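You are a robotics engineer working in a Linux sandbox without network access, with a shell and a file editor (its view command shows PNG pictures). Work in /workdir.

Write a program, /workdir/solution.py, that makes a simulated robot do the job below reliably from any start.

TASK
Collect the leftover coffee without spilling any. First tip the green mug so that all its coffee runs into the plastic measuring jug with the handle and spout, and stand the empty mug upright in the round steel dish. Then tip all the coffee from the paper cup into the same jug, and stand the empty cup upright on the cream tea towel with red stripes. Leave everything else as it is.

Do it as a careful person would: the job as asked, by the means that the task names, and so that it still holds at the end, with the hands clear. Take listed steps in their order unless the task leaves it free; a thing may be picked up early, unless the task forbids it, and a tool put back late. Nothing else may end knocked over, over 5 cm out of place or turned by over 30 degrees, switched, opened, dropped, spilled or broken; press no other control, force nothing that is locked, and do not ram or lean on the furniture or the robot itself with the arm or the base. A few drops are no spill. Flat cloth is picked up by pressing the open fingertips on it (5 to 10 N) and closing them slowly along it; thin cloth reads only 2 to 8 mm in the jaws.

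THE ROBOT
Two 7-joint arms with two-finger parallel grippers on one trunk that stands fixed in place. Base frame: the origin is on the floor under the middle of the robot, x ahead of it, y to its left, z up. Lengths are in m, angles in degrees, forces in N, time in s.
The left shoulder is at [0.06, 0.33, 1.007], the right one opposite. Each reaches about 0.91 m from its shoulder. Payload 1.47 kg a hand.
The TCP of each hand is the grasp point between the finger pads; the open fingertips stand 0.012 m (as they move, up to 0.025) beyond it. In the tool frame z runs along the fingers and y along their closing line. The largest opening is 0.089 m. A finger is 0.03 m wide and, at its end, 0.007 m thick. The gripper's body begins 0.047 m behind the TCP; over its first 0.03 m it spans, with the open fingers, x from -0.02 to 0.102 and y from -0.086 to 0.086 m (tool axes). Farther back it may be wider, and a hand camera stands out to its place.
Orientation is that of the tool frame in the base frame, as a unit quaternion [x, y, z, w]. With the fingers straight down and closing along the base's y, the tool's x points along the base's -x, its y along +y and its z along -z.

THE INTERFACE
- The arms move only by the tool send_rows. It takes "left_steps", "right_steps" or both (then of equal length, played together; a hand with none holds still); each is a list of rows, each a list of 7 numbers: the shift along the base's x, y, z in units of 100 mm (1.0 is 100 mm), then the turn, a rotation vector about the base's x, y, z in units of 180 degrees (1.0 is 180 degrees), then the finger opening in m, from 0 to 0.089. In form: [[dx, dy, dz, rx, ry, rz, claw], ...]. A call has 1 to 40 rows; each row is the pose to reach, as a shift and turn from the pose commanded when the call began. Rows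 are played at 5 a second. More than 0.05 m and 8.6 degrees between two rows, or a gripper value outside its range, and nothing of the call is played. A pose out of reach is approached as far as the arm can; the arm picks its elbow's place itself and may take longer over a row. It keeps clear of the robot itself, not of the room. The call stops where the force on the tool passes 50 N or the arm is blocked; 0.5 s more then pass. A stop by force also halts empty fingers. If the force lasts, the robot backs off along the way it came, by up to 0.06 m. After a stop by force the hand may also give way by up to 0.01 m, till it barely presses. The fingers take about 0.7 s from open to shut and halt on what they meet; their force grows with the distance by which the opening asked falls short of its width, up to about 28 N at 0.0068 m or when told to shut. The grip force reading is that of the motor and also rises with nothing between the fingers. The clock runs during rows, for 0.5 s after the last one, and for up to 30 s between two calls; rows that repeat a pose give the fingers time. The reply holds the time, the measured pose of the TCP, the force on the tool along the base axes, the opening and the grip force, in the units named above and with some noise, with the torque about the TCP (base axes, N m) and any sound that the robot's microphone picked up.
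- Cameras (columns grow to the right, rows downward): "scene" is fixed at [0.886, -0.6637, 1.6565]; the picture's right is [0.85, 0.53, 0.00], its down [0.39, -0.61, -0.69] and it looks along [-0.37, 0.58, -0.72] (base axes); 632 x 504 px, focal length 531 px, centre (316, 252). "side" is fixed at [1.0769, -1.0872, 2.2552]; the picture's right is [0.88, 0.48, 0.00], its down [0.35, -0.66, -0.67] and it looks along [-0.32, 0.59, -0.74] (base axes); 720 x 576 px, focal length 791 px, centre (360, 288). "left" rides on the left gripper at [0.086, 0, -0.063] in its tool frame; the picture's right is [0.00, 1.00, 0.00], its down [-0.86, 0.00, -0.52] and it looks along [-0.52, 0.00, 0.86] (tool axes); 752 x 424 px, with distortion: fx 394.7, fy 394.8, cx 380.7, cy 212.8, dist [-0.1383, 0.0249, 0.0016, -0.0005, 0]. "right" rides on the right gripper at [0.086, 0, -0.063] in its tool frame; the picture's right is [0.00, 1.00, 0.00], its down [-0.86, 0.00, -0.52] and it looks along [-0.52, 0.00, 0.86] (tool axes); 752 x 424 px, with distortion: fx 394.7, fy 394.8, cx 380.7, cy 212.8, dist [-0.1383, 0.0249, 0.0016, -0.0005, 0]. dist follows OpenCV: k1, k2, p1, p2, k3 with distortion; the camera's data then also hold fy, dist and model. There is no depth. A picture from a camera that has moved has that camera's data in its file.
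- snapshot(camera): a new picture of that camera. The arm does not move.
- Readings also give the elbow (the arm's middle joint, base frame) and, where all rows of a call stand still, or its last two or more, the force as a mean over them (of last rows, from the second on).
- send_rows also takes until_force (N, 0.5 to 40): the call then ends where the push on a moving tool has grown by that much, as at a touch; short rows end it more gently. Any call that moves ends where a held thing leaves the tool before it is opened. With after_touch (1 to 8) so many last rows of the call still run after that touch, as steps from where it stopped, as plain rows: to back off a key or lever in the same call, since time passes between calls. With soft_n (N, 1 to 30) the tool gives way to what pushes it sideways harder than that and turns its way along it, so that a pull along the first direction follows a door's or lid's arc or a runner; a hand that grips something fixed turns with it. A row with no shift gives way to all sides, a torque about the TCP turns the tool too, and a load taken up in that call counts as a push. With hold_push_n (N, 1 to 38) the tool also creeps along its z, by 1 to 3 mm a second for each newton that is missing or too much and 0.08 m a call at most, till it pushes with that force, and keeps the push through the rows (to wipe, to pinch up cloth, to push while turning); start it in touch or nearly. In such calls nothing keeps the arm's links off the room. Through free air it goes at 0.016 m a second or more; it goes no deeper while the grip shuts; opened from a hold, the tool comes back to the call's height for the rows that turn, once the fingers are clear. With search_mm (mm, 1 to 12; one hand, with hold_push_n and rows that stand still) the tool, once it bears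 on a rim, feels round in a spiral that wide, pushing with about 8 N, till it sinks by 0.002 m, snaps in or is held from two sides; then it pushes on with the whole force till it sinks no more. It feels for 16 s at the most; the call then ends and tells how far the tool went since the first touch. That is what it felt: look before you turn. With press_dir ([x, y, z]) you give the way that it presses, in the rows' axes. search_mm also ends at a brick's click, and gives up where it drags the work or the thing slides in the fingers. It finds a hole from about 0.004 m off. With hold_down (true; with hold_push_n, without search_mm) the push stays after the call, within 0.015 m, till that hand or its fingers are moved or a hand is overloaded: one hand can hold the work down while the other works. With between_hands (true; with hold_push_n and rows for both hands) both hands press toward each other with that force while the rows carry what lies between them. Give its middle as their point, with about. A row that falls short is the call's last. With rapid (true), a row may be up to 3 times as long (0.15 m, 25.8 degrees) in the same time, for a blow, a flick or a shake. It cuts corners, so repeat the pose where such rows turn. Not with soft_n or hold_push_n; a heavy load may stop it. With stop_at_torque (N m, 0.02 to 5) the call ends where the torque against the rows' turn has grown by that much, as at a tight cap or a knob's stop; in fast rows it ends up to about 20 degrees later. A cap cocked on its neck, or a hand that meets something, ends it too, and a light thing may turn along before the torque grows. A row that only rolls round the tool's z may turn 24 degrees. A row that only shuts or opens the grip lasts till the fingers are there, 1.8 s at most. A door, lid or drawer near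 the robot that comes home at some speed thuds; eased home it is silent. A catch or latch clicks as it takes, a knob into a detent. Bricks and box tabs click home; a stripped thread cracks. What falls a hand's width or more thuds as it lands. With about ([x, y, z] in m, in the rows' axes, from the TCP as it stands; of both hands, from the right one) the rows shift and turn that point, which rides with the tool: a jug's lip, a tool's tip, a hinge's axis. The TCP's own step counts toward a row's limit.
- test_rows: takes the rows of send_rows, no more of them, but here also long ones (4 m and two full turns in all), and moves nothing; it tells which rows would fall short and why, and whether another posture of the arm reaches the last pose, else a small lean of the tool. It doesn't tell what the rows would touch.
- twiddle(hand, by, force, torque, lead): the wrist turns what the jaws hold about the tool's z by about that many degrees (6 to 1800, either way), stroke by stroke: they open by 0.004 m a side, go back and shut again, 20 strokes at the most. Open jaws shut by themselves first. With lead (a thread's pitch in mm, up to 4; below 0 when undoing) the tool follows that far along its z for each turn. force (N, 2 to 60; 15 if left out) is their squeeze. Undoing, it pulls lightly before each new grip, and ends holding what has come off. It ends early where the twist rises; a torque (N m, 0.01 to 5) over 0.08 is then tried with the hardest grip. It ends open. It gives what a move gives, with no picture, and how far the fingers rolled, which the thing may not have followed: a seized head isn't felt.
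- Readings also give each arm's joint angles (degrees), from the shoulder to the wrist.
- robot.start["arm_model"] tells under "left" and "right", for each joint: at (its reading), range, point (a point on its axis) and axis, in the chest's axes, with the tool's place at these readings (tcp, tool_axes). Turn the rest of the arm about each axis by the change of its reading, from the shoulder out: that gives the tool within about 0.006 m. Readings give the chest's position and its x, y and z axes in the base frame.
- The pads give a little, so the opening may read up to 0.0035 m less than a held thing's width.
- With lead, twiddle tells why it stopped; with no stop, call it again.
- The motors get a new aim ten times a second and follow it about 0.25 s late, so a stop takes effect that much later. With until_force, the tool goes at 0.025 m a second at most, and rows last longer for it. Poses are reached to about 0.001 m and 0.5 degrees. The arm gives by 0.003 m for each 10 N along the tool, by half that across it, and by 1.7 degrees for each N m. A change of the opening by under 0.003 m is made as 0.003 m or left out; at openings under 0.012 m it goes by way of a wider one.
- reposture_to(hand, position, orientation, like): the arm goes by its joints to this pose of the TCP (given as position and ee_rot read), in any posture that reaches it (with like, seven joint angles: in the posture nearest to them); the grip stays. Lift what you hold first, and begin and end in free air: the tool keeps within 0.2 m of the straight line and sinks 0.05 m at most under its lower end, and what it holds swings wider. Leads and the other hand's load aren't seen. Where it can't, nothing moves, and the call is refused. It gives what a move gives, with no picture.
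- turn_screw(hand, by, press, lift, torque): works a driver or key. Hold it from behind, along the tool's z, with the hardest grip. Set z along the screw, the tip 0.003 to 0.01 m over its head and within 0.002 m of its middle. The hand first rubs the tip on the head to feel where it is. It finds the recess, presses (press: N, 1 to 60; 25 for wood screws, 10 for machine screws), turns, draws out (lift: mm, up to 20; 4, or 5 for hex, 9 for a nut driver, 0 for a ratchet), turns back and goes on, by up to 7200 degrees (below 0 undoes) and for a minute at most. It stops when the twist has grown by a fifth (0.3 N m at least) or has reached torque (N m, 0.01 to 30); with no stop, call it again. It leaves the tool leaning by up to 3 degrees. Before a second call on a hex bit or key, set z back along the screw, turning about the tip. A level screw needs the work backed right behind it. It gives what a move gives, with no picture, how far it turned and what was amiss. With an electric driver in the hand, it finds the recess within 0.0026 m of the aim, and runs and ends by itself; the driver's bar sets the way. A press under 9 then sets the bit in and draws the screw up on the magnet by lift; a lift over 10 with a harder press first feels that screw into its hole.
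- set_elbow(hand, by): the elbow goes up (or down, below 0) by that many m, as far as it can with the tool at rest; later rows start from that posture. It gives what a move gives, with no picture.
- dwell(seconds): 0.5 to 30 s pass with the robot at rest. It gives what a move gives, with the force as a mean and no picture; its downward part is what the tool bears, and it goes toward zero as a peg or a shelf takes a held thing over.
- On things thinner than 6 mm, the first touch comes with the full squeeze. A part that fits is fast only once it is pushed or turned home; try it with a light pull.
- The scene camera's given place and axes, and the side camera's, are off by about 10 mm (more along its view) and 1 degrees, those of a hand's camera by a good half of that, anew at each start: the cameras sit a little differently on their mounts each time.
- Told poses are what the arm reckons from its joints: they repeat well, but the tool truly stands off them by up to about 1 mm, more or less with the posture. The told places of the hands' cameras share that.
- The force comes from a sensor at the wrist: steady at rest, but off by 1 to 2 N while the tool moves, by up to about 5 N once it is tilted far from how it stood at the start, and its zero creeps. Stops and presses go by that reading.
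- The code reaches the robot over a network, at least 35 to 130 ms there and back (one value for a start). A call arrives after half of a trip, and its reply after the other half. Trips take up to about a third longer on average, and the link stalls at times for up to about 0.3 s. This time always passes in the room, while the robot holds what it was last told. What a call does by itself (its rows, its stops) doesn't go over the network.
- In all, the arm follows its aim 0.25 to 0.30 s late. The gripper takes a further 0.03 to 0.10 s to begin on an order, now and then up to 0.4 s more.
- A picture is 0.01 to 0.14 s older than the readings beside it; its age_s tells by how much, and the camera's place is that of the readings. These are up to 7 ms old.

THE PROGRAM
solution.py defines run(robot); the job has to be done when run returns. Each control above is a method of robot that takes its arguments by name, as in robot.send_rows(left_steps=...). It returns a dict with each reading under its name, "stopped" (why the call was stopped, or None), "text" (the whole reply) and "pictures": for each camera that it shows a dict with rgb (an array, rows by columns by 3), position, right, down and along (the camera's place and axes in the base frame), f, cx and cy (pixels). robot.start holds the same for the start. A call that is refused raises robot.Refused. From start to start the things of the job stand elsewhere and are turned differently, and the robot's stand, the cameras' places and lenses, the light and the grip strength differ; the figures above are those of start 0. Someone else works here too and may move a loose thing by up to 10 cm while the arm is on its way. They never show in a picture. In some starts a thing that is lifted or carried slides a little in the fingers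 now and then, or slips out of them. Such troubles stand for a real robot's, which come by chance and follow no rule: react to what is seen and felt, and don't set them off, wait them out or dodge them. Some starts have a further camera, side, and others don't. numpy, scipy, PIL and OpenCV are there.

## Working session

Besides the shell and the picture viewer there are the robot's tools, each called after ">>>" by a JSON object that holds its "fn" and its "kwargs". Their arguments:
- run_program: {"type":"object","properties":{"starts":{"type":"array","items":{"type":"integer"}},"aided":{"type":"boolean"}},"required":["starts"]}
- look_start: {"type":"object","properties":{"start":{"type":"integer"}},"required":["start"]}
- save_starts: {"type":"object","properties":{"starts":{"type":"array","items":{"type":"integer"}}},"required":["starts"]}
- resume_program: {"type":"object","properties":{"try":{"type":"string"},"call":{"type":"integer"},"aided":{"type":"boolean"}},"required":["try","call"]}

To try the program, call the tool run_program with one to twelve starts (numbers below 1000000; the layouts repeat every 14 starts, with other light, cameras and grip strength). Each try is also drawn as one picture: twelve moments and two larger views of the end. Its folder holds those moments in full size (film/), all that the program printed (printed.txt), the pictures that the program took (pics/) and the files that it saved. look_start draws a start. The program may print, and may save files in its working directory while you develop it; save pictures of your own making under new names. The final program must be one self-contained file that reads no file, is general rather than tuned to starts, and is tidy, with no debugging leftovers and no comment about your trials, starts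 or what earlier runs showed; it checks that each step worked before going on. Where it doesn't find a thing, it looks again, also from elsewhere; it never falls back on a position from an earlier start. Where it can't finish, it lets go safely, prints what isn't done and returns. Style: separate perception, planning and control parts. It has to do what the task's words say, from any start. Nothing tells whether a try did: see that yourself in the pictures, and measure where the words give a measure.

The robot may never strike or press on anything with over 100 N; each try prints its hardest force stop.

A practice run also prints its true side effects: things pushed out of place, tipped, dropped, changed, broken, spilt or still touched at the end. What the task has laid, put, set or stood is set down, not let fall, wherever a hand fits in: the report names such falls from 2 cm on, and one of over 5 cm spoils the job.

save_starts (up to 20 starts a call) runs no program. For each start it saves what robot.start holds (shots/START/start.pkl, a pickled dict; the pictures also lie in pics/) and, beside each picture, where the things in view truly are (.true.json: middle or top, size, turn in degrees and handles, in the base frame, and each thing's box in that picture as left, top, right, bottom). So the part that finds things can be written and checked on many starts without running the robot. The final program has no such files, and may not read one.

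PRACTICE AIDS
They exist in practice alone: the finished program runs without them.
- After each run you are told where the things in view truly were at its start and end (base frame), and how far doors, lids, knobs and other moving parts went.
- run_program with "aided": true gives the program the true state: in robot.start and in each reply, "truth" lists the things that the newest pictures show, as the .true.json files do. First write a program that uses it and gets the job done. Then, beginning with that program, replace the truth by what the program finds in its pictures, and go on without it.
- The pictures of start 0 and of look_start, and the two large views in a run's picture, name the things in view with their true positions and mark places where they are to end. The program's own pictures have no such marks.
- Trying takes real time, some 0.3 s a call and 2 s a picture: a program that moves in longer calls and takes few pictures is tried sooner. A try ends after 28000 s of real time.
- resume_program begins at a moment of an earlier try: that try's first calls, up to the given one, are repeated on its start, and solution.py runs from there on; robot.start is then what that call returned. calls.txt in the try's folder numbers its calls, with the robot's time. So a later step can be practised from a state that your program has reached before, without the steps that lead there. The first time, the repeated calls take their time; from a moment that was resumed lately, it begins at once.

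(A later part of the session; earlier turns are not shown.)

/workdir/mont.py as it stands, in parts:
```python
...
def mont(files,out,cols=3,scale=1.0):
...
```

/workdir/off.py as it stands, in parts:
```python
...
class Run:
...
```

```bash
cd /workdir; cat src/3_control.py src/4_job.py
```

```text
# ======================================================================================
# Control
# ======================================================================================

OPEN = 0.089
ROW_TIME = 0.2
ROWS_PER_CALL = 40


class Dropped(Trouble):
    """The vessel is no longer in the fingers."""


class Arm:
    """Moves one arm and keeps its latest readings."""

    def __init__(self, robot, side):
        self.robot, self.side = robot, side
        self.kinematics = Kinematics(robot.start, side)
        self.opening, self.load = OPEN, None
        self.read(robot.start)

    def read(self, reply):
        """Take the readings from a reply; returns why the call was stopped, if it was."""
        def reading(name):
            return np.asarray(reply[f"{self.side}_{name}"], float)
        self.tool = frame(reading("position"), Rotation.from_quat(reading("ee_rot")).as_matrix())
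        self.joints = np.radians(reading("joint angles"))
        self.force, self.width, self.squeeze = reading("force"), reading("width"), reading("gripper_force")
        return reply.get("stopped")

    def spheres(self):
        return self.kinematics.spheres(self.joints[None])[0]

    def is_holding(self):
        return self.width > self.opening + 0.0005

    def play(self, tools, **options):
        """Go through tool poses, one a row; returns whether the arm was stopped on the way."""
        for first in range(0, len(tools), ROWS_PER_CALL):
            part = tools[first:first + ROWS_PER_CALL]
            rows = np.c_[(place_of(part) - place_of(self.tool)) / 0.1, turn_between(self.tool, part) / np.pi,
                         np.full(len(part), self.opening)]
            stopped = self.read(self.robot.send_rows(**{f"{self.side}_steps": rows.tolist()}, **options))
            if self.load and not self.is_holding():
                raise Dropped(f"the {self.load.shape.name} slipped out of the fingers")
            if stopped:
                return True
        return False

    def follow(self, tools):
        """Go through tool poses in free air."""
        self.play(tools)
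        self.check_arrival(tools[-1])

    def check_arrival(self, goal):
        if length(place_of(goal) - place_of(self.tool)) > 0.008 or length(turn_between(self.tool, goal)) > 4 * DEG:
            raise Trouble(f"the {self.side} arm did not get where it was sent")

    def rows_to(self, goal, speed, spin=25 * DEG):
        """How many rows it takes to the goal at these mean speeds."""
        seconds = max(length(place_of(goal) - place_of(self.tool)) / speed, length(turn_between(self.tool, goal)) / spin)
        return int(seconds / ROW_TIME) + 2

    def move(self, goal, speed=0.08):
        self.follow(glide(self.tool, goal, eased(self.rows_to(goal, speed))))

    def feel(self, goal, speed, force):
        """Go straight toward the goal till something pushes back; returns whether something did."""
        return self.play(glide(self.tool, goal, even(self.rows_to(goal, speed))), until_force=force)

    def swing(self, goal, joints):
        """Go to the goal by the joints, ending in about the given posture."""
        self.read(self.robot.reposture_to(
            hand=self.side, position=place_of(goal).tolist(),
            orientation=Rotation.from_matrix(goal[:3, :3]).as_quat().tolist(), like=np.degrees(joints).tolist()))
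        self.check_arrival(goal)

    def set_fingers(self, opening):
        self.opening = opening
        self.play(np.repeat(self.tool[None], 5, 0))

    def release(self):
        self.load = None
        self.set_fingers(OPEN)

    def weigh(self, seconds=1.0):
        """Rest, and return the downward force on the tool."""
        self.read(self.robot.dwell(seconds=seconds))
        return -self.force[2]


# ======================================================================================
# The job
# ======================================================================================

ATTEMPTS = 5
REPLAN_SHIFT = 0.015        # a thing that is found farther than this from where it was has been moved
REPLAN_TURN = 25 * DEG
LOOK_TILTS = (30 * DEG, 55 * DEG)
POUR_SPEED = 10 * DEG
RETURN_SPEED = 18 * DEG


def has_moved(before, after):
    return length(after.rim - before.rim) > REPLAN_SHIFT or abs(wrap(after.yaw - before.yaw)) > REPLAN_TURN


class Job:
    """The steps of the task. Each looks before it acts, and plans anew when things have been moved."""

    def __init__(self, robot):
        self.arms = [Arm(robot, side) for side in SIDES]
        self.eyes = Eyes(robot)
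        self.world = None
        self.origins = {}
        self.emptied, self.placed = set(), set()

    def other(self, arm):
        return self.arms[arm is self.arms[0]]

    def planner(self, arm):
        return Planner(arm.kinematics, arm.joints, self.world, self.other(arm).spheres())

    def free_height(self):
        return self.world.table + FREE_HEIGHT

    # ---- looking

    def look(self):
        return self.eyes.look(self.arms)

    def aim_camera(self, arm, target, yaw, pitch, distance):
        """Point a free hand's camera at the target; returns whether that was possible."""
        for tool, joints in self.planner(arm).choose_views(target, yaw, pitch, distance)[:3]:
            try:
                arm.swing(tool, joints)
                return True
            except arm.robot.Refused:
                continue
        return False

    def watch(self, arm, target):
        """Let a free hand look at the target from its own side of the bench."""
        inward = -np.sign(arm.kinematics.shoulder[1])
        return self.aim_camera(arm, target, inward * 90 * DEG, 35 * DEG, 0.45)

    def survey(self):
        """Look at the bench from several sides, correct the cameras' poses and find everything."""
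        views = self.eyes.first_look(self.arms)
        self.world = World(self.eyes.calibrate(views))
        for yaw, pitch, share in ((50 * DEG, 65 * DEG, 1.0), (90 * DEG, 40 * DEG, 0.0)):
            for arm in self.arms:
                shoulder = arm.kinematics.shoulder
                ahead = at_height(shoulder * [1, share, 1] + [0.42, 0, 0], self.world.table)
                self.aim_camera(arm, ahead, -np.sign(shoulder[1]) * yaw, pitch, 0.55)
            latest = self.look()
            views += latest
        self.world.table = self.eyes.calibrate(views)
        self.update(latest, (MUG, CUP, JUG, DISH))
        self.find(MUG, CUP, JUG, DISH, views=latest)
        self.find_towel(views)
        self.world.clutter = map_clutter(views, self.world)
        self.origins = {shape: at_height(self.world.things[shape].rim, self.world.table) for shape in (MUG, CUP)}

    def update(self, views, shapes):
        """Bring the world up to date with the pictures; returns the shapes that they show."""
        seen = set()
        for shape in shapes:
            thing = locate(shape, views, self.world)
            if thing:
                self.world.things[shape] = thing
                seen.add(shape)
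        for arm in self.arms:
            if arm.load:
                arm.load = locate_in_hand(arm.load, arm.tool, views) or arm.load
        return seen

    def other_views(self, targets):
        """Pictures of the targets from ever new places, taken by the hands that are free to move."""
        for yaw, pitch in ((70, 45), (20, 65), (110, 60), (45, 30)):
            for target in targets:
                for arm in sorted(self.arms, key=lambda arm: length(arm.kinematics.shoulder - target)):
                    free = not arm.load and arm.tool[2, 3] > self.free_height() + 0.005
                    inward = -np.sign(arm.kinematics.shoulder[1])
                    if free and self.aim_camera(arm, target, inward * yaw * DEG, pitch * DEG, 0.5):
                        yield self.look()
                        break

    def find(self, *needed, views=None):
        """Look where the standing vessels are now; the needed ones are sought till they are seen.

        Returns whether any has been moved.
        """
        before = dict(self.world.things)
        missing = set(needed) - self.update(views or self.look(), {*before, *needed})
        if missing:
            anywhere = [at_height([0.5, y, 0], self.world.table) for y in (0.35, 0.0, -0.35)]
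            targets = [before[shape].rim for shape in missing if shape in before] or anywhere
            for views in self.other_views(targets):
                missing -= self.update(views, {*before, *needed})
                if not missing:
                    break
            else:
                raise Trouble(f"cannot see the {' and the '.join(shape.name for shape in missing)}")
        return any(has_moved(thing, self.world.things[shape]) for shape, thing in before.items())

    def find_towel(self, views):
        towel = locate_towel(views, self.world)
        if not towel:
            for more in self.other_views([at_height([0.7, y, 0], self.world.table) for y in (0.15, -0.15)]):
                views = views + more
                towel = locate_towel(views, self.world)
                if towel:
                    break
            else:
                raise Trouble("cannot see the tea towel")
        self.world.towel = towel

    # ---- handling a vessel

    def withdraw(self, arm, distance):
        """Take the open hand back from a vessel and up into free air."""
        if distance:
            arm.move(backed_off(arm.tool, distance), 0.04)
        if arm.tool[2, 3] < self.free_height() - 0.005:
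            arm.move(raised_to(arm.tool, self.free_height()))

    def pick_up(self, arm, shape):
        grip = GRIPS[shape]
        for _ in range(ATTEMPTS):
            yaw, posture = self.planner(arm).choose_grasp(self.world.things[shape], shape not in self.emptied)

            def grasp():
                return upright(self.world.things[shape].rim, yaw) @ grip.hold()

            arm.swing(raised_to(backed_off(grasp(), grip.standoff), self.free_height()), posture)
            if self.find(shape):
                continue
            if arm.feel(backed_off(grasp(), grip.standoff), 0.025, 5) or self.find(shape):
                self.withdraw(arm, 0)
                continue
            if not arm.feel(grasp(), 0.025, 4) and not self.find(shape) and self.close_on(arm, shape, yaw):
                return
            self.withdraw(arm, grip.standoff)
            self.find(shape)
        raise Trouble(f"could not get hold of the {shape.name}")

    def close_on(self, arm, shape, yaw):
        """Close the fingers on the vessel between them and raise it; returns whether they hold it."""
        thing, grip = self.world.things[shape], GRIPS[shape]
        hold = np.linalg.inv(upright(thing.rim, yaw)) @ arm.tool
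        if length(place_of(hold) - place_of(grip.hold())) > 0.008:
            return False
        arm.set_fingers(grip.opening)
        if not arm.is_holding():
            arm.release()
            return False
        hold[1, 3] = 0          # the fingers have centred it
        arm.load = Load(shape, hold, thing.yaw - yaw)
        del self.world.things[shape]
        arm.move(frame(0.02 * UP) @ arm.tool, 0.02)
        self.raise_load(arm)
        return True

    def raise_load(self, arm):
        """Bring the vessel upright to the height at which it is carried."""
        arm.move(self.planner(arm).raised(arm.load, arm.tool) @ arm.load.hold, 0.06)

    def carry(self, arm, goal):
        """Carry the upright vessel to a pose at that height."""
        rows = min(arm.rows_to(goal @ arm.load.hold, 0.07, 15 * DEG), ROWS_PER_CALL)
        path = carry_path(arm.load.pose(arm.tool), goal, arm.kinematics.shoulder, eased(rows))
        arm.follow(path @ arm.load.hold)

    def pour(self, arm):
        shape = arm.load.shape
        for _ in range(ATTEMPTS):
            self.find(JUG)
            direction, slant = self.planner(arm).choose_pour(arm.load, arm.tool)

            def tip(jug, start, end, speed):
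                tilts = start + (end - start) * even(int(abs(end - start) / speed / ROW_TIME) + 1)
                arm.follow(pour_path(arm.load, jug, direction, slant, tilts) @ arm.load.hold)

            self.carry(arm, pour_path(arm.load, self.world.things[JUG], direction, slant, np.zeros(1))[0])
            tilt, full = 0.0, arm.weigh()
            for next_tilt in (*LOOK_TILTS, FULL_TILT):
                jug = self.world.things[JUG]
                self.find(JUG)
                if length(self.world.things[JUG].rim - jug.rim) > REPLAN_SHIFT:
                    break
                jug = self.world.things[JUG]
                tip(jug, tilt, next_tilt, POUR_SPEED)
                tilt = next_tilt
            else:
                arm.weigh(2.5)
                self.look()
            tip(jug, tilt, 0.0, RETURN_SPEED)
            print("poured", full - arm.weigh())
            if tilt == FULL_TILT and looks_empty(arm.load, arm.tool, self.look()):
                self.emptied.add(shape)
                return
        raise Trouble(f"could not empty the {shape.name}")

    def put_down(self, arm, destination, needed=()):
        """Stand the vessel on one of the spots that destination() names, and let go of it."""
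        shape = arm.load.shape
        for _ in range(ATTEMPTS):
            self.find(*needed)
            yaw, spot = self.planner(arm).choose_set_down(arm.load, arm.tool, *destination())

            def over(height):
                nearest = min((place for place, _ in destination()[0]), key=lambda place: length(place - spot))
                return upright(nearest + (shape.height + height) * UP, yaw)

            self.carry(arm, raised_to(over(0), self.planner(arm).carry_height(shape)))
            if self.find(*needed):
                continue
            arm.move(over(0.045) @ arm.load.hold, 0.06)
            if not self.find(*needed) and self.touch_down(arm, over(0) @ arm.load.hold):
                self.world.things[shape] = Thing(shape, place_of(over(0)), yaw + arm.load.handle)
                arm.release()
                self.withdraw(arm, GRIPS[shape].standoff)
                return
            self.raise_load(arm)
        raise Trouble(f"could not stand the {shape.name} down")

    def touch_down(self, arm, goal):
        """Lower the vessel till it stands; returns whether it does so at the expected height."""
        arm.move(frame(0.03 * UP) @ goal, 0.04)
        for _ in range(3):
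            touched = arm.feel(frame(-0.012 * UP) @ goal, 0.012, 2.5)
            if arm.tool[2, 3] < goal[2, 3] + 0.007:
                return touched
        return False

    def is_placed(self, shape):
        thing = self.world.things[shape]
        if shape is MUG:
            return length((thing.rim - self.world.things[DISH].rim)[:2]) < DISH.foot - MUG.foot
        return self.world.towel.inset(at_height(thing.rim, self.world.table)) > shape.foot

    def clear_away(self, shape, needed):
        """Empty the vessel into the jug and stand it where it belongs."""
        goal = self.planner(self.arms[0]).destination(shape)[0][0][0]
        arm = min(self.arms, key=lambda arm: length(arm.kinematics.shoulder - goal)
                  + length(arm.kinematics.shoulder - self.world.things[shape].rim))
        self.watch(self.other(arm), self.world.things[JUG].rim)
        for _ in range(ATTEMPTS):
            try:
                self.pick_up(arm, shape)
                if shape not in self.emptied:
                    self.pour(arm)
                self.put_down(arm, lambda: self.planner(arm).destination(shape), needed)
            except Dropped as trouble:
                print(f"Looking for it again: {trouble}.")
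                arm.release()
                self.withdraw(arm, GRIPS[shape].standoff)
            self.find(shape, *needed)
            if shape in self.emptied and self.is_placed(shape):
                self.placed.add(shape)
                return
        raise Trouble(f"the {shape.name} does not stay where it belongs")

    # ---- the whole

    def carry_out(self):
        self.survey()
        self.clear_away(MUG, (DISH,))
        self.clear_away(CUP, ())

    def let_go(self):
        """Stand a vessel that is still held back where it came from."""
        for arm in self.arms:
            if arm.load:
                self.raise_load(arm)
                self.put_down(arm, lambda: ([(self.origins[arm.load.shape], 0.0)], ()))

    def left_undone(self):
        return ([f"empty the {shape.name} into the jug" for shape in (MUG, CUP) if shape not in self.emptied]
                + [f"stand the {shape.name} {place}" for shape, place in ((MUG, "in the dish"), (CUP, "on the towel"))
                   if shape not in self.placed])


def run(robot):
    job = Job(robot)
    try:
        job.carry_out()
    except (Trouble, robot.Refused) as trouble:
        print(f"Stopped: {trouble}.")
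        job.let_go()
    undone = job.left_undone()
    print(f"Not done: {'; '.join(undone)}." if undone else "Done.")
```

```bash
cd /workdir; cat src/stub_see.py src/dev.py off.py
```

```text
class View:
    def __init__(s,name,pic,truth): s.name=name; s.pic=pic; s.truth={t['name']:t for t in truth or []}
class Eyes:
    def __init__(s,robot): s.robot=robot; s.cameras=list(robot.start['pictures'])
    def first_look(s,arms): return [View(n,p,s.robot.start['truth']) for n,p in s.robot.start['pictures'].items()]
    def look(s,arms):
        out=[]
        for n in ('scene','left','right'):
            r=s.robot.snapshot(camera=n); out.append(View(n,r['pictures'][n],r['truth']))
        return out
    def calibrate(s,views): return 0.76
NAMES={MUG:('mug',0.019),JUG:('measuring jug',0.015),CUP:('paper cup',0),DISH:('parts dish',0)}
def _t(views,n):
    for v in views[::-1]:
        if n in v.truth: return v.truth[n]
def locate(shape,views,world):
    n,off=NAMES[shape]; t=_t(views,n)
    if t is None: return None
    if shape is DISH: return Thing(DISH,at_height(t['top'],0.76+DISH.height))
    if t['tilt']>10: return None
    y=t['yaw']*DEG if off else 0.
    return Thing(shape,at_height(np.array(t['centre'])-off*heading(y),t['foot_top_z'][1]),y)
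def locate_in_hand(load,tool,views):
    n,off=NAMES[load.shape]; t=_t(views,n); P=load.pose(tool)
    if t is None: return None
    c=apply(P,(off*heading(load.handle)-load.shape.height/2*UP)[None])[0]; d=np.array(t['centre'])-c
    print('   in hand: off',(d@P[:3,:3]*1000).round(1),'tilt',t['tilt'],round(np.degrees(np.arccos(min(1,P[2,2])))))
    if length(d)<0.002: return load
    return Load(load.shape,np.linalg.inv(frame(d)@P)@tool,load.handle)
def locate_towel(views,world):
    t=_t(views,'striped linen tea towel'); return Towel(at_height(t['centre'],0.762),np.eye(3)[:2],np.array([.21,.22]))
def map_clutter(views,world):
    m=world.towel.middle
    X,Y=np.meshgrid(np.arange(100)*.01+.2,np.arange(180)*.01-.9,indexing='ij')
    return np.where((X>m[0]-0.21)&((np.abs(Y-m[1])>0.3)|(X>m[0]+0.21)),0.06+np.maximum(0,X-m[0]+0.05)*2,0)
def looks_empty(load,tool,views): return True




# ---------------------------------------------------------------- practice logging
import pickle as _pk, sys as _sys, time as _time, traceback as _tb
_KEEP=('mug','measuring jug','paper cup','parts dish','striped linen tea towel')
class _Proxy:
    def __init__(s,r): s.r=r; s.start=r.start; s.Refused=r.Refused; s.n=0; s.log=[]; s.last={}; s.job=None; s.note(r.start,'start',{})
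    def note(s,rep,name,kw):
        e={k:v for k,v in rep.items() if k not in('pictures','truth','text')}
        e['pictures']={c:{k:v for k,v in p.items() if k!='rgb'} for c,p in rep.get('pictures',{}).items()}
        e['truth']={t['name']:t for t in rep.get('truth',[]) if t['name'] in _KEEP}
        f=_sys._getframe(2); st=[]
        while f:
            if f.f_code.co_name not in('call','play','follow','_run','run','carry_out','<listcomp>') and isinstance(f.f_locals.get('self'),(Job,Arm)): st.append(f.f_code.co_name)
            f=f.f_back
        e.update(n=s.n,call=name,stack=st[::-1],kw=kw)
        if s.job and name=='snapshot':
            e['arms']=[dict(side=a.side,tool=a.tool,joints=a.joints,width=float(a.width),load=a.load and (a.load.shape.name,a.load.hold,a.load.handle)) for a in s.job.arms]
            w=s.job.world; e['world']=w and dict(table=w.table,things={k.name:(t.rim,t.yaw) for k,t in w.things.items()})
        s.log.append(e)
        held=[a.load.shape.name for a in s.job.arms if a.load] if s.job else []
        for k,t in e['truth'].items():
            c=np.array(t.get('centre',t.get('top'))); o=s.last.get(k); s.last[k]=c
            if o is not None and length(c-o)>0.0025 and not any(k in h for h in held): print('   TRUTH',k,o,'->',c,'yaw',t.get('yaw'),'tilt',t.get('tilt'),'call',s.n)
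        if name not in('snapshot','start'):
            sd=kw.get('hand') or ('left' if 'left_steps' in kw else 'right' if 'right_steps' in kw else None) or next((a.side for a in s.job.arms if a.load),'left')
            print(s.n,'t',rep['clock'],'/'.join(e['stack'][1:]),sd,rep[sd+'_position'],np.round(rep[sd+'_joint angles']).astype(int).tolist(),'F',rep[sd+'_force'],'w',rep[sd+'_width'],rep[sd+'_gripper_force'],rep['stopped'] or '')
    def __getattr__(s,name):
        def call(**kw):
            try: rep=getattr(s.r,name)(**kw)
            except s.Refused as x: print('REFUSED',name,x); raise
            s.n+=1; s.note(rep,name,kw); return rep
        return call
_run=run
def run(robot):
    np.set_printoptions(precision=4,suppress=True,linewidth=170)
    p=_Proxy(robot); init=Job.__init__
    def hook(self,r): init(self,r); p.job=self
    Job.__init__=hook; t=_time.process_time()
    try: _run(p)
    except Exception: print('CRASH',_tb.format_exc())
    finally:
        Job.__init__=init; print('cpu %.0f s, calls %d'%(_time.process_time()-t,p.n)); _pk.dump(p.log,open('log.pkl','wb'))
import sys,time,pickle,glob,os,json
exec(compile(open('/workdir/src/0_head.py').read(),'head','exec')); exec(compile(open('/workdir/src/1_see.py').read(),'/workdir/src/1_see.py','exec')); exec(compile(open('/workdir/src/2_plan.py').read(),'plan','exec'))
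from mont import mont
np.set_printoptions(precision=2,suppress=True,linewidth=190)
SH={s.name:s for s in (MUG,CUP,JUG,DISH)}
NAMES={MUG:('mug',0.019),JUG:('measuring jug',0.015),CUP:('paper cup',0),DISH:('parts dish',0)}
class FArm:
    def __init__(s,K,d):
        s.K=K; s.side=d['side']; s.tool=d['tool']; s.joints=d['joints']; s.width=d.get('width',.089); s.load=d['load'] and Load(SH[d['load'][0]],d['load'][1],d['load'][2])
    def spheres(s): return s.K.spheres(s.joints[None])[0]
class Run:
    def __init__(s,d):
        s.d=d; s.log=L=pickle.load(open(d+'/log.pkl','rb')); st=L[0]; s.K={k:Kinematics(st,k) for k in SIDES}
        s.cams={n:Camera(n) for n in st['pictures']}
        files=sorted(f for f in glob.glob(d+'/pics/*.png') if not os.path.basename(f).startswith('000'))
        arms=[dict(side=k,tool=frame(st[k+'_position'],Rotation.from_quat(st[k+'_ee_rot']).as_matrix()),joints=np.radians(st[k+'_joint angles']),load=None) for k in SIDES]
        s.looks=[dict(stack=['start'],arms=arms,truth=dict(st['truth']),n=0,pics=[(n,p,f'{d}/pics/000_{n}.png') for n,p in st['pictures'].items()])]
        k=0; prev=None
        for e in L[1:]:
            if e['call']=='snapshot':
                n,p=list(e['pictures'].items())[0]
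                if prev!='snapshot' or n in [x[0] for x in s.looks[-1]['pics']]: s.looks.append(dict(stack=e['stack'],arms=e['arms'],truth=dict(s.looks[-1]['truth']),pics=[],n=e['n'],world=e.get('world')))
                assert files[k].endswith(n+'.png'); s.looks[-1]['pics'].append((n,p,files[k])); s.looks[-1]['truth'].update(e['truth']); k+=1
            prev=e['call']
    def arms(s,k): return [FArm(s.K[a['side']],a) for a in s.looks[k]['arms']]
    def views(s,k,skip=()):
        A=s.arms(k); return [View(s.cams[n],dict(p,rgb=cv2.imread(f)[...,::-1]),A) for n,p,f in s.looks[k]['pics'] if n not in skip]
    def true(s,k,shape):
        n,off=NAMES[shape]; t=s.looks[k]['truth'].get(n)
        if t is None: return None
        if shape is DISH: return Thing(DISH,at_height(t['top'],0.76+DISH.height))
        y=t['yaw']*DEG if off else 0.
        return Thing(shape,at_height(np.array(t['centre'])-off*heading(y),t['foot_top_z'][1]),y)
    def calibrate(s,skip=(),cache=True):
        f=s.d+'/calib.pkl'
        if cache and os.path.exists(f):
            s.table,c=pickle.load(open(f,'rb'))
            for n in c: s.cams[n].correction=c[n]
            return
        V=s.views(0,skip); z0=min(v.told[2,3] for v in V)-0.45; t=time.time()
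        z1=calibrate(V,z0,0.25); t1=time.time()-t
        V=s.views(0,skip)+s.views(1,skip)+s.views(2,skip)
        s.table=calibrate(V,z1,0.06); s.V=V
        print(s.d,'z %.3f %.4f %.4f'%(z0,z1,s.table),'t %.1f %.1f'%(t1,time.time()-t),' '.join('%s %s'%(n,np.r_[c.correction[:3]*1000,c.correction[3:]/DEG].round(1)) for n,c in s.cams.items()))
        print('    pairs',' '.join('%d-%d:%d'%(i,j,len(V[i].matches[V[j]][0])) for i in range(len(V)) for j in range(i) if V[i].matches.get(V[j])))
        if not skip: pickle.dump((s.table,{n:c.correction for n,c in s.cams.items()}),open(f,'wb'))
```

```bash
cd /workdir; cat t_sc.py t_err.py t_ov.py t_fit.py t_col.py inhand.py mont.py; ls runs runs/006_start1 shots shots/0; ls runs/006_start1/pics | head -20
```

```text
from off import *
def world_at(r,k):
    w=World(r.table); held=[a['load'][0] for a in r.looks[k]['arms'] if a['load']]
    for sh in (MUG,CUP,JUG,DISH):
        t=r.true(k,sh)
        if t and sh.name not in held: w.things[sh]=t
    return w
if __name__=='__main__':
  for d in sys.argv[1:]:
    r=Run(d); r.calibrate(); print(d)
    for k in range(1,len(r.looks)):
        V=r.views(k,('side',)); w=world_at(r,k); out=[]; t0=time.time()
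        for sh,t in w.things.items():
            sights=[(v,v.blockers(v.loads+[(s,frame(o.rim)) for s,o in w.things.items() if s is not sh])) for v in V]
            score=lambda xy,step: outline_score(sh,frame(w.stand(sh,xy)),sights,step)
            P=t.rim[:2]+0.0023+0.005*lattice(26,26); S=score(P,0.005)
            C=[climb(score,p,(0.002,0.0007)) for p in peaks(P,S,4,0.02)]
            good=[c for c in C if length(c[0]-t.rim[:2])<0.012]; bad=[c[1] for c in C if length(c[0]-t.rim[:2])>=0.012]
            out.append('%s %.2f/%.2f e%4.1f'%(sh.name[-3:],good[0][1] if good else 0,max(bad),length(good[0][0]-t.rim[:2])*1000 if good else 99))
        print('  %2d %-10s'%(k,r.looks[k]['stack'][1] if len(r.looks[k]['stack'])>1 else ''),' | '.join(out),'%.1fs'%(time.time()-t0))
from t_sc import *
for d in sys.argv[1:]:
    r=Run(d); r.calibrate(); out=[]
    for sh,side in((MUG,'left'),(CUP,'right')):
        ks=[k for k,l in enumerate(r.looks) if l['stack'][1:2]==['pick_up'] and (k<len(r.looks)/2)==(sh is MUG)][:3]
        for k in ks:
            v=[v for v in r.views(k) if v.camera.name==side][0]; w=world_at(r,k); t=w.things[sh]
            sights=[(v,v.blockers())]
            p,s=climb(lambda xy,step: outline_score(sh,frame(w.stand(sh,xy)),sights,step),t.rim[:2],(0.002,0.001,0.0004))
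            T=[a['tool'] for a in r.looks[k]['arms'] if a['side']==side][0]; lat=T[:2,1]; fw=np.array([-lat[1],lat[0]])
            e=(p-t.rim[:2])*1000; out.append('(%4.1f,%4.1f)'%(e@fw,e@lat))
        out.append('|')
    v=[v for v in r.views(1) if v.camera.name=='scene'][0]; w=world_at(r,1)
    for sh,t in w.things.items():
        p,s=climb(lambda xy,step: outline_score(sh,frame(w.stand(sh,xy)),[(v,v.blockers())],step),t.rim[:2],(0.002,0.001,0.0004)); out.append('(%4.1f,%4.1f)'%tuple((p-t.rim[:2])*1000))
    print(d[-7:],'%.4f'%r.table,' '.join(out))
from off import *
def draw(v,lines,col,im,o,k):
    for l in v.project(lines)[0]: cv2.polylines(im,[np.round(((l-o+0.5)*k-0.5)*8).astype(np.int32)],False,col,1,cv2.LINE_AA,3)
def crop(v,shape,pose,size=300,extra=None,pad=1.35):
    L=outline(shape,pose[None],place_of(v.pose))[0]; px=v.project(L)[0].reshape(-1,2); c=(px.max(0)+px.min(0))/2; h=np.ptp(px,axis=0).max()/2*pad
    k=size/(2*h); o=c-h
    im=cv2.warpAffine(v.rgb[...,::-1],np.array([[k,0,(0.5-o[0])*k-.5],[0,k,(0.5-o[1])*k-.5]]),(size,size),flags=cv2.INTER_CUBIC)
    im2=im.copy(); draw(v,L,(255,0,255),im2,o,k)
    if extra is not None: draw(v,extra,(255,255,0),im2,o,k)
    return cv2.addWeighted(im,0.4,im2,0.6,0)
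if __name__=='__main__':
    r=Run(sys.argv[1]); r.calibrate(); ims=[]
    for sh,ks in((MUG,[(1,1),(2,1),(4,1),(5,1),(2,0)]),(CUP,[(0,1),(1,2),(17,2),(18,2),(2,0)]),(JUG,[(0,1),(0,2),(2,1),(3,2),(2,0)]),(DISH,[(0,2),(1,1),(3,2),(0,3),(2,0)])):
        for k,i in ks:
            t=r.true(k,sh); ims.append(crop(r.views(k)[i],sh,upright(t.rim,t.yaw),360))
    mont(ims,'v/a.png',5)
from off import *
runs=[Run(d) for d in ['runs/005_start0']+sorted(glob.glob('runs/006_*'))]
D=[]
for r in runs:
    r.calibrate()
    for k in (0,1,2):
        for v in r.views(k):
            if v.camera.name in SIDES: D.append((r,k,v,v.blockers()))
def circle(sh,rs,zs,far=False):
    S=np.zeros((len(rs),len(zs)))
    for r,k,v,b in D:
        t=r.true(k,sh)
        a=bearing(place_of(v.pose)-t.rim)+(np.linspace(-1.2,1.2,17)+np.pi*far if far is not None else np.linspace(0,2*np.pi,33))
        L=np.array([[at_height(t.rim,0.76+z)+R*heading(a)] for R in rs for z in zs])
        S+=edge_support(v,L,b,0.0005)[0].reshape(S.shape)
    i,j=np.unravel_index(S.argmax(),S.shape); return round(rs[i],4),round(zs[j],4),round(S.max()/len(D),2)
ar=np.arange
print('dish rim',circle(DISH,ar(.068,.08,.0005),ar(.032,.048,.001),None))
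print('dish floor',circle(DISH,ar(.05,.068,.0005),ar(.008,.02,.001),True))
print('dish foot',circle(DISH,ar(.05,.07,.001),np.array([0.]),False))
print('jug rim',circle(JUG,ar(.055,.065,.0005),ar(.138,.15,.001),None))
print('jug foot',circle(JUG,ar(.044,.056,.0005),np.array([0.001]),False))
print('mug rim',circle(MUG,ar(.034,.043,.0005),ar(.09,.1,.001),None), circle(MUG,ar(.034,.043,.0005),np.array([.095]),True),circle(MUG,ar(.034,.043,.0005),np.array([.095]),False))
print('mug foot',circle(MUG,ar(.032,.042,.0005),np.array([0.001]),False))
print('cup rim',circle(CUP,ar(.04,.048,.0005),ar(.106,.116,.001),None))
print('cup foot',circle(CUP,ar(.026,.034,.0005),np.array([0.001]),False))
for z in ((.08,.095),(.057,.07),(.038,.052),(.012,.03)): print('cup band',circle(CUP,np.array([CUP.radius(.112-np.mean(z))+.001]),ar(*z,.001),False))
from t_sc import *
def ab(rgb): l=np.log(rgb.astype(np.float32)+8); return np.stack([l[...,0]-l[...,1],l[...,1]-l[...,2],l[...,1]],-1)
for d in sys.argv[1:]:
    r=Run(d); r.calibrate(); w=world_at(r,0); m=np.array(r.looks[0]['truth']['striped linen tea towel']['centre'])
    for k in (0,1):
      for v in r.views(k):
        if k==1 and v.camera.name not in SIDES: continue
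        b=v.blockers(); im=ab(cv2.GaussianBlur(v.rgb,(0,0),1))
        def med(P):
            px,z=v.project(P.reshape(1,-1,3)); ok=v.shows(px,z,b); return np.median(v.sample(im,px)[ok],0) if ok.sum()>2 else np.full(3,np.nan)
        G=bench_grid(.01,.76); allm=med(G)
        wood=med(G[(G[...,0]<m[0]-.23)&(G[...,0]>m[0]-.38)&(abs(G[...,1])<.6)])
        def wall(sh,dep):
            t=w.things[sh]; a=bearing(place_of(v.pose)-t.rim)+np.linspace(-.7,.7,9); return med(t.rim+sh.radius(dep)*heading(a)-dep*UP)-wood
        X=np.linspace(-.18,-.02,9)[:,None]*[1,0,0]
        print(d[-2:],'%-5s'%v.camera.name,'wood',wood,'all',(allm-wood)[:2],'mug',wall(MUG,.04),'jug',wall(JUG,.03),'dish',med(w.things[DISH].rim-.028*UP+.02*heading(np.arange(8.)))-wood,'tow',med(m+X)-wood,'far',med(m+X+[.2,-.1,0])-wood,'red',med(m+X+[0,-.22,0])-wood)
import pickle,sys,numpy as np
from scipy.spatial.transform import Rotation as R
np.set_printoptions(precision=1,suppress=True,linewidth=200)
for d in sys.argv[1:]:
    L=pickle.load(open(d+'/log.pkl','rb')); print(d)
    for name,side in(('mug','left'),('paper cup','right')):
        out=[]; ref=None
        for e in L:
            if e['call'] in('snapshot','start') or name not in e['truth']: continue
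            if e[side+'_width']>0.085: continue
            t=e['truth'][name]; M=R.from_quat(e[side+'_ee_rot']).as_matrix(); c=(np.array(t['centre'])-e[side+'_position'])@M*1000
            if ref is None: ref=c
            out.append('%s%.0f:(%.0f,%.0f,%.0f)%d/%.1f'%(e['stack'][1][:2],e['clock'],*(c-ref),t['tilt'],e[side+'_gripper_force']))
        print('  ',name,ref,' '.join(out))
import cv2, numpy as np, sys
def mont(files,out,cols=3,scale=1.0):
    ims=[cv2.imread(f) if isinstance(f,str) else f for f in files]
    ims=[cv2.resize(i,None,fx=scale,fy=scale,interpolation=cv2.INTER_AREA if scale<1 else cv2.INTER_CUBIC) for i in ims]
    h=max(i.shape[0] for i in ims); w=max(i.shape[1] for i in ims)
    rows=(len(ims)+cols-1)//cols
    M=np.zeros((rows*h,cols*w,3),np.uint8)
    for k,i in enumerate(ims):
        M[k//cols*h:k//cols*h+i.shape[0],k%cols*w:k%cols*w+i.shape[1]]=i
    cv2.imwrite(out,M)
if __name__=='__main__':
    mont(sys.argv[4:],sys.argv[1],int(sys.argv[2]),float(sys.argv[3]))
runs:
002_start3
003_start3
004_start3
005_start0
006_start1
006_start2
006_start4
006_start5
006_start6
006_start7

runs/006_start1:
calib.pkl
calls.txt
film
film.png
log.pkl
pics
printed.txt
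solution.py

shots:
0
1
10
11
12
13
14
15
16
17
18
19
2
3
4
5
6
7
8
9

shots/0:
pics
start.pkl
000_left.json
000_left.png
000_right.json
000_right.png
000_scene.json
000_scene.png
000_side.json
000_side.png
004_scene.json
004_scene.png
005_left.json
005_left.png
006_right.json
006_right.png
009_scene.json
009_scene.png
010_left.json
010_left.png
011_right.json
011_right.png
```

View /workdir/start0/pics/000_scene.png

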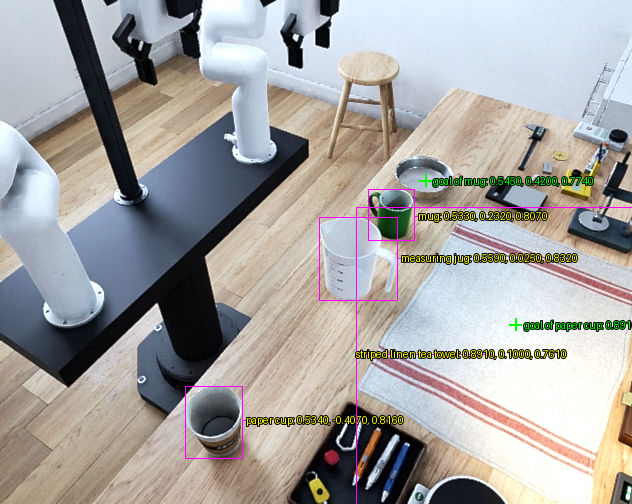

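```bash
cd /workdir; python3 - <<'E'
from off import *
r=Run('runs/006_start4')
for k,l in enumerate(r.looks): print(k,l['n'],l['stack'])
F=[p[2] for k in (0,1,2) for p in r.looks[k]['pics']]
mont(F,'v/a.png',3,0.75)
F=[p[2] for k in (5,8,9,13) for p in r.looks[k]['pics']]
mont(F,'v/b.png',3,0.7)
F=[p[2] for k in (18,21,22,26) for p in r.looks[k]['pics']]
mont(F,'v/c.png',3,0.7)
E
cat shots/0/pics/000_scene.true.json | python3 -c "
import json,sys
d=json.load(sys.stdin)
for t in (d if isinstance(d,list) else d['things']): print(t)"
```

```text
0 0 ['start']
1 3 ['survey', 'look']
2 8 ['survey', 'look']
3 13 ['clear_away', 'pick_up', 'find', 'look']
4 17 ['clear_away', 'pick_up', 'find', 'look']
5 21 ['clear_away', 'pick_up', 'find', 'look']
6 27 ['clear_away', 'pour', 'find', 'look']
7 32 ['clear_away', 'pour', 'find', 'look']
8 36 ['clear_away', 'pour', 'find', 'look']
9 40 ['clear_away', 'pour', 'find', 'look']
10 45 ['clear_away', 'pour', 'look']
11 50 ['clear_away', 'pour', 'look']
12 53 ['clear_away', 'put_down', 'find', 'look']
13 57 ['clear_away', 'put_down', 'find', 'look']
14 61 ['clear_away', 'put_down', 'find', 'look']
15 69 ['clear_away', 'find', 'look']
16 74 ['clear_away', 'pick_up', 'find', 'look']
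17 78 ['clear_away', 'pick_up', 'find', 'look']
18 82 ['clear_away', 'pick_up', 'find', 'look']
19 88 ['clear_away', 'pour', 'find', 'look']
20 93 ['clear_away', 'pour', 'find', 'look']
21 97 ['clear_away', 'pour', 'find', 'look']
22 101 ['clear_away', 'pour', 'find', 'look']
23 106 ['clear_away', 'pour', 'look']
24 111 ['clear_away', 'pour', 'look']
25 114 ['clear_away', 'put_down', 'find', 'look']
26 118 ['clear_away', 'put_down', 'find', 'look']
27 122 ['clear_away', 'put_down', 'find', 'look']
28 130 ['clear_away', 'find', 'look']
{'name': 'mug', 'centre': [0.533, 0.232, 0.807], 'size': [0.116, 0.078, 0.095], 'yaw': 171.0, 'tilt': 0, 'foot_top_z': [0.76, 0.855], 'handles': [[0.48, 0.24, 0.815]], 'box': [368, 189, 414, 240]}
{'name': 'measuring jug', 'centre': [0.559, 0.025, 0.832], 'size': [0.173, 0.12, 0.145], 'yaw': 2.0, 'tilt': 0, 'foot_top_z': [0.76, 0.905], 'handles': [[0.639, 0.028, 0.84]], 'box': [319, 217, 397, 300]}
{'name': 'parts dish', 'top': [0.545, 0.42, 0.774], 'size': [0.094, 0.094], 'yaw': 2.0}
{'name': 'paper cup', 'centre': [0.534, -0.407, 0.816], 'size': [0.09, 0.088, 0.112], 'yaw': 74.0, 'tilt': 0, 'foot_top_z': [0.76, 0.872], 'box': [185, 386, 242, 458]}
{'name': 'striped linen tea towel', 'centre': [0.891, 0.1, 0.761], 'corners': [[1.107, -0.198, 0.761], [1.103, 0.401, 0.762], [0.681, 0.405, 0.761], [0.684, -0.195, 0.761]], 'top_z': 0.762, 'own_corners': [[0.681, 0.405, 0.761], [0.684, -0.195, 0.761], [1.107, -0.198, 0.761], [1.103, 0.401, 0.762]], 'lies_open': 1.0, 'box': [356, 207, 632, 504]}
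```

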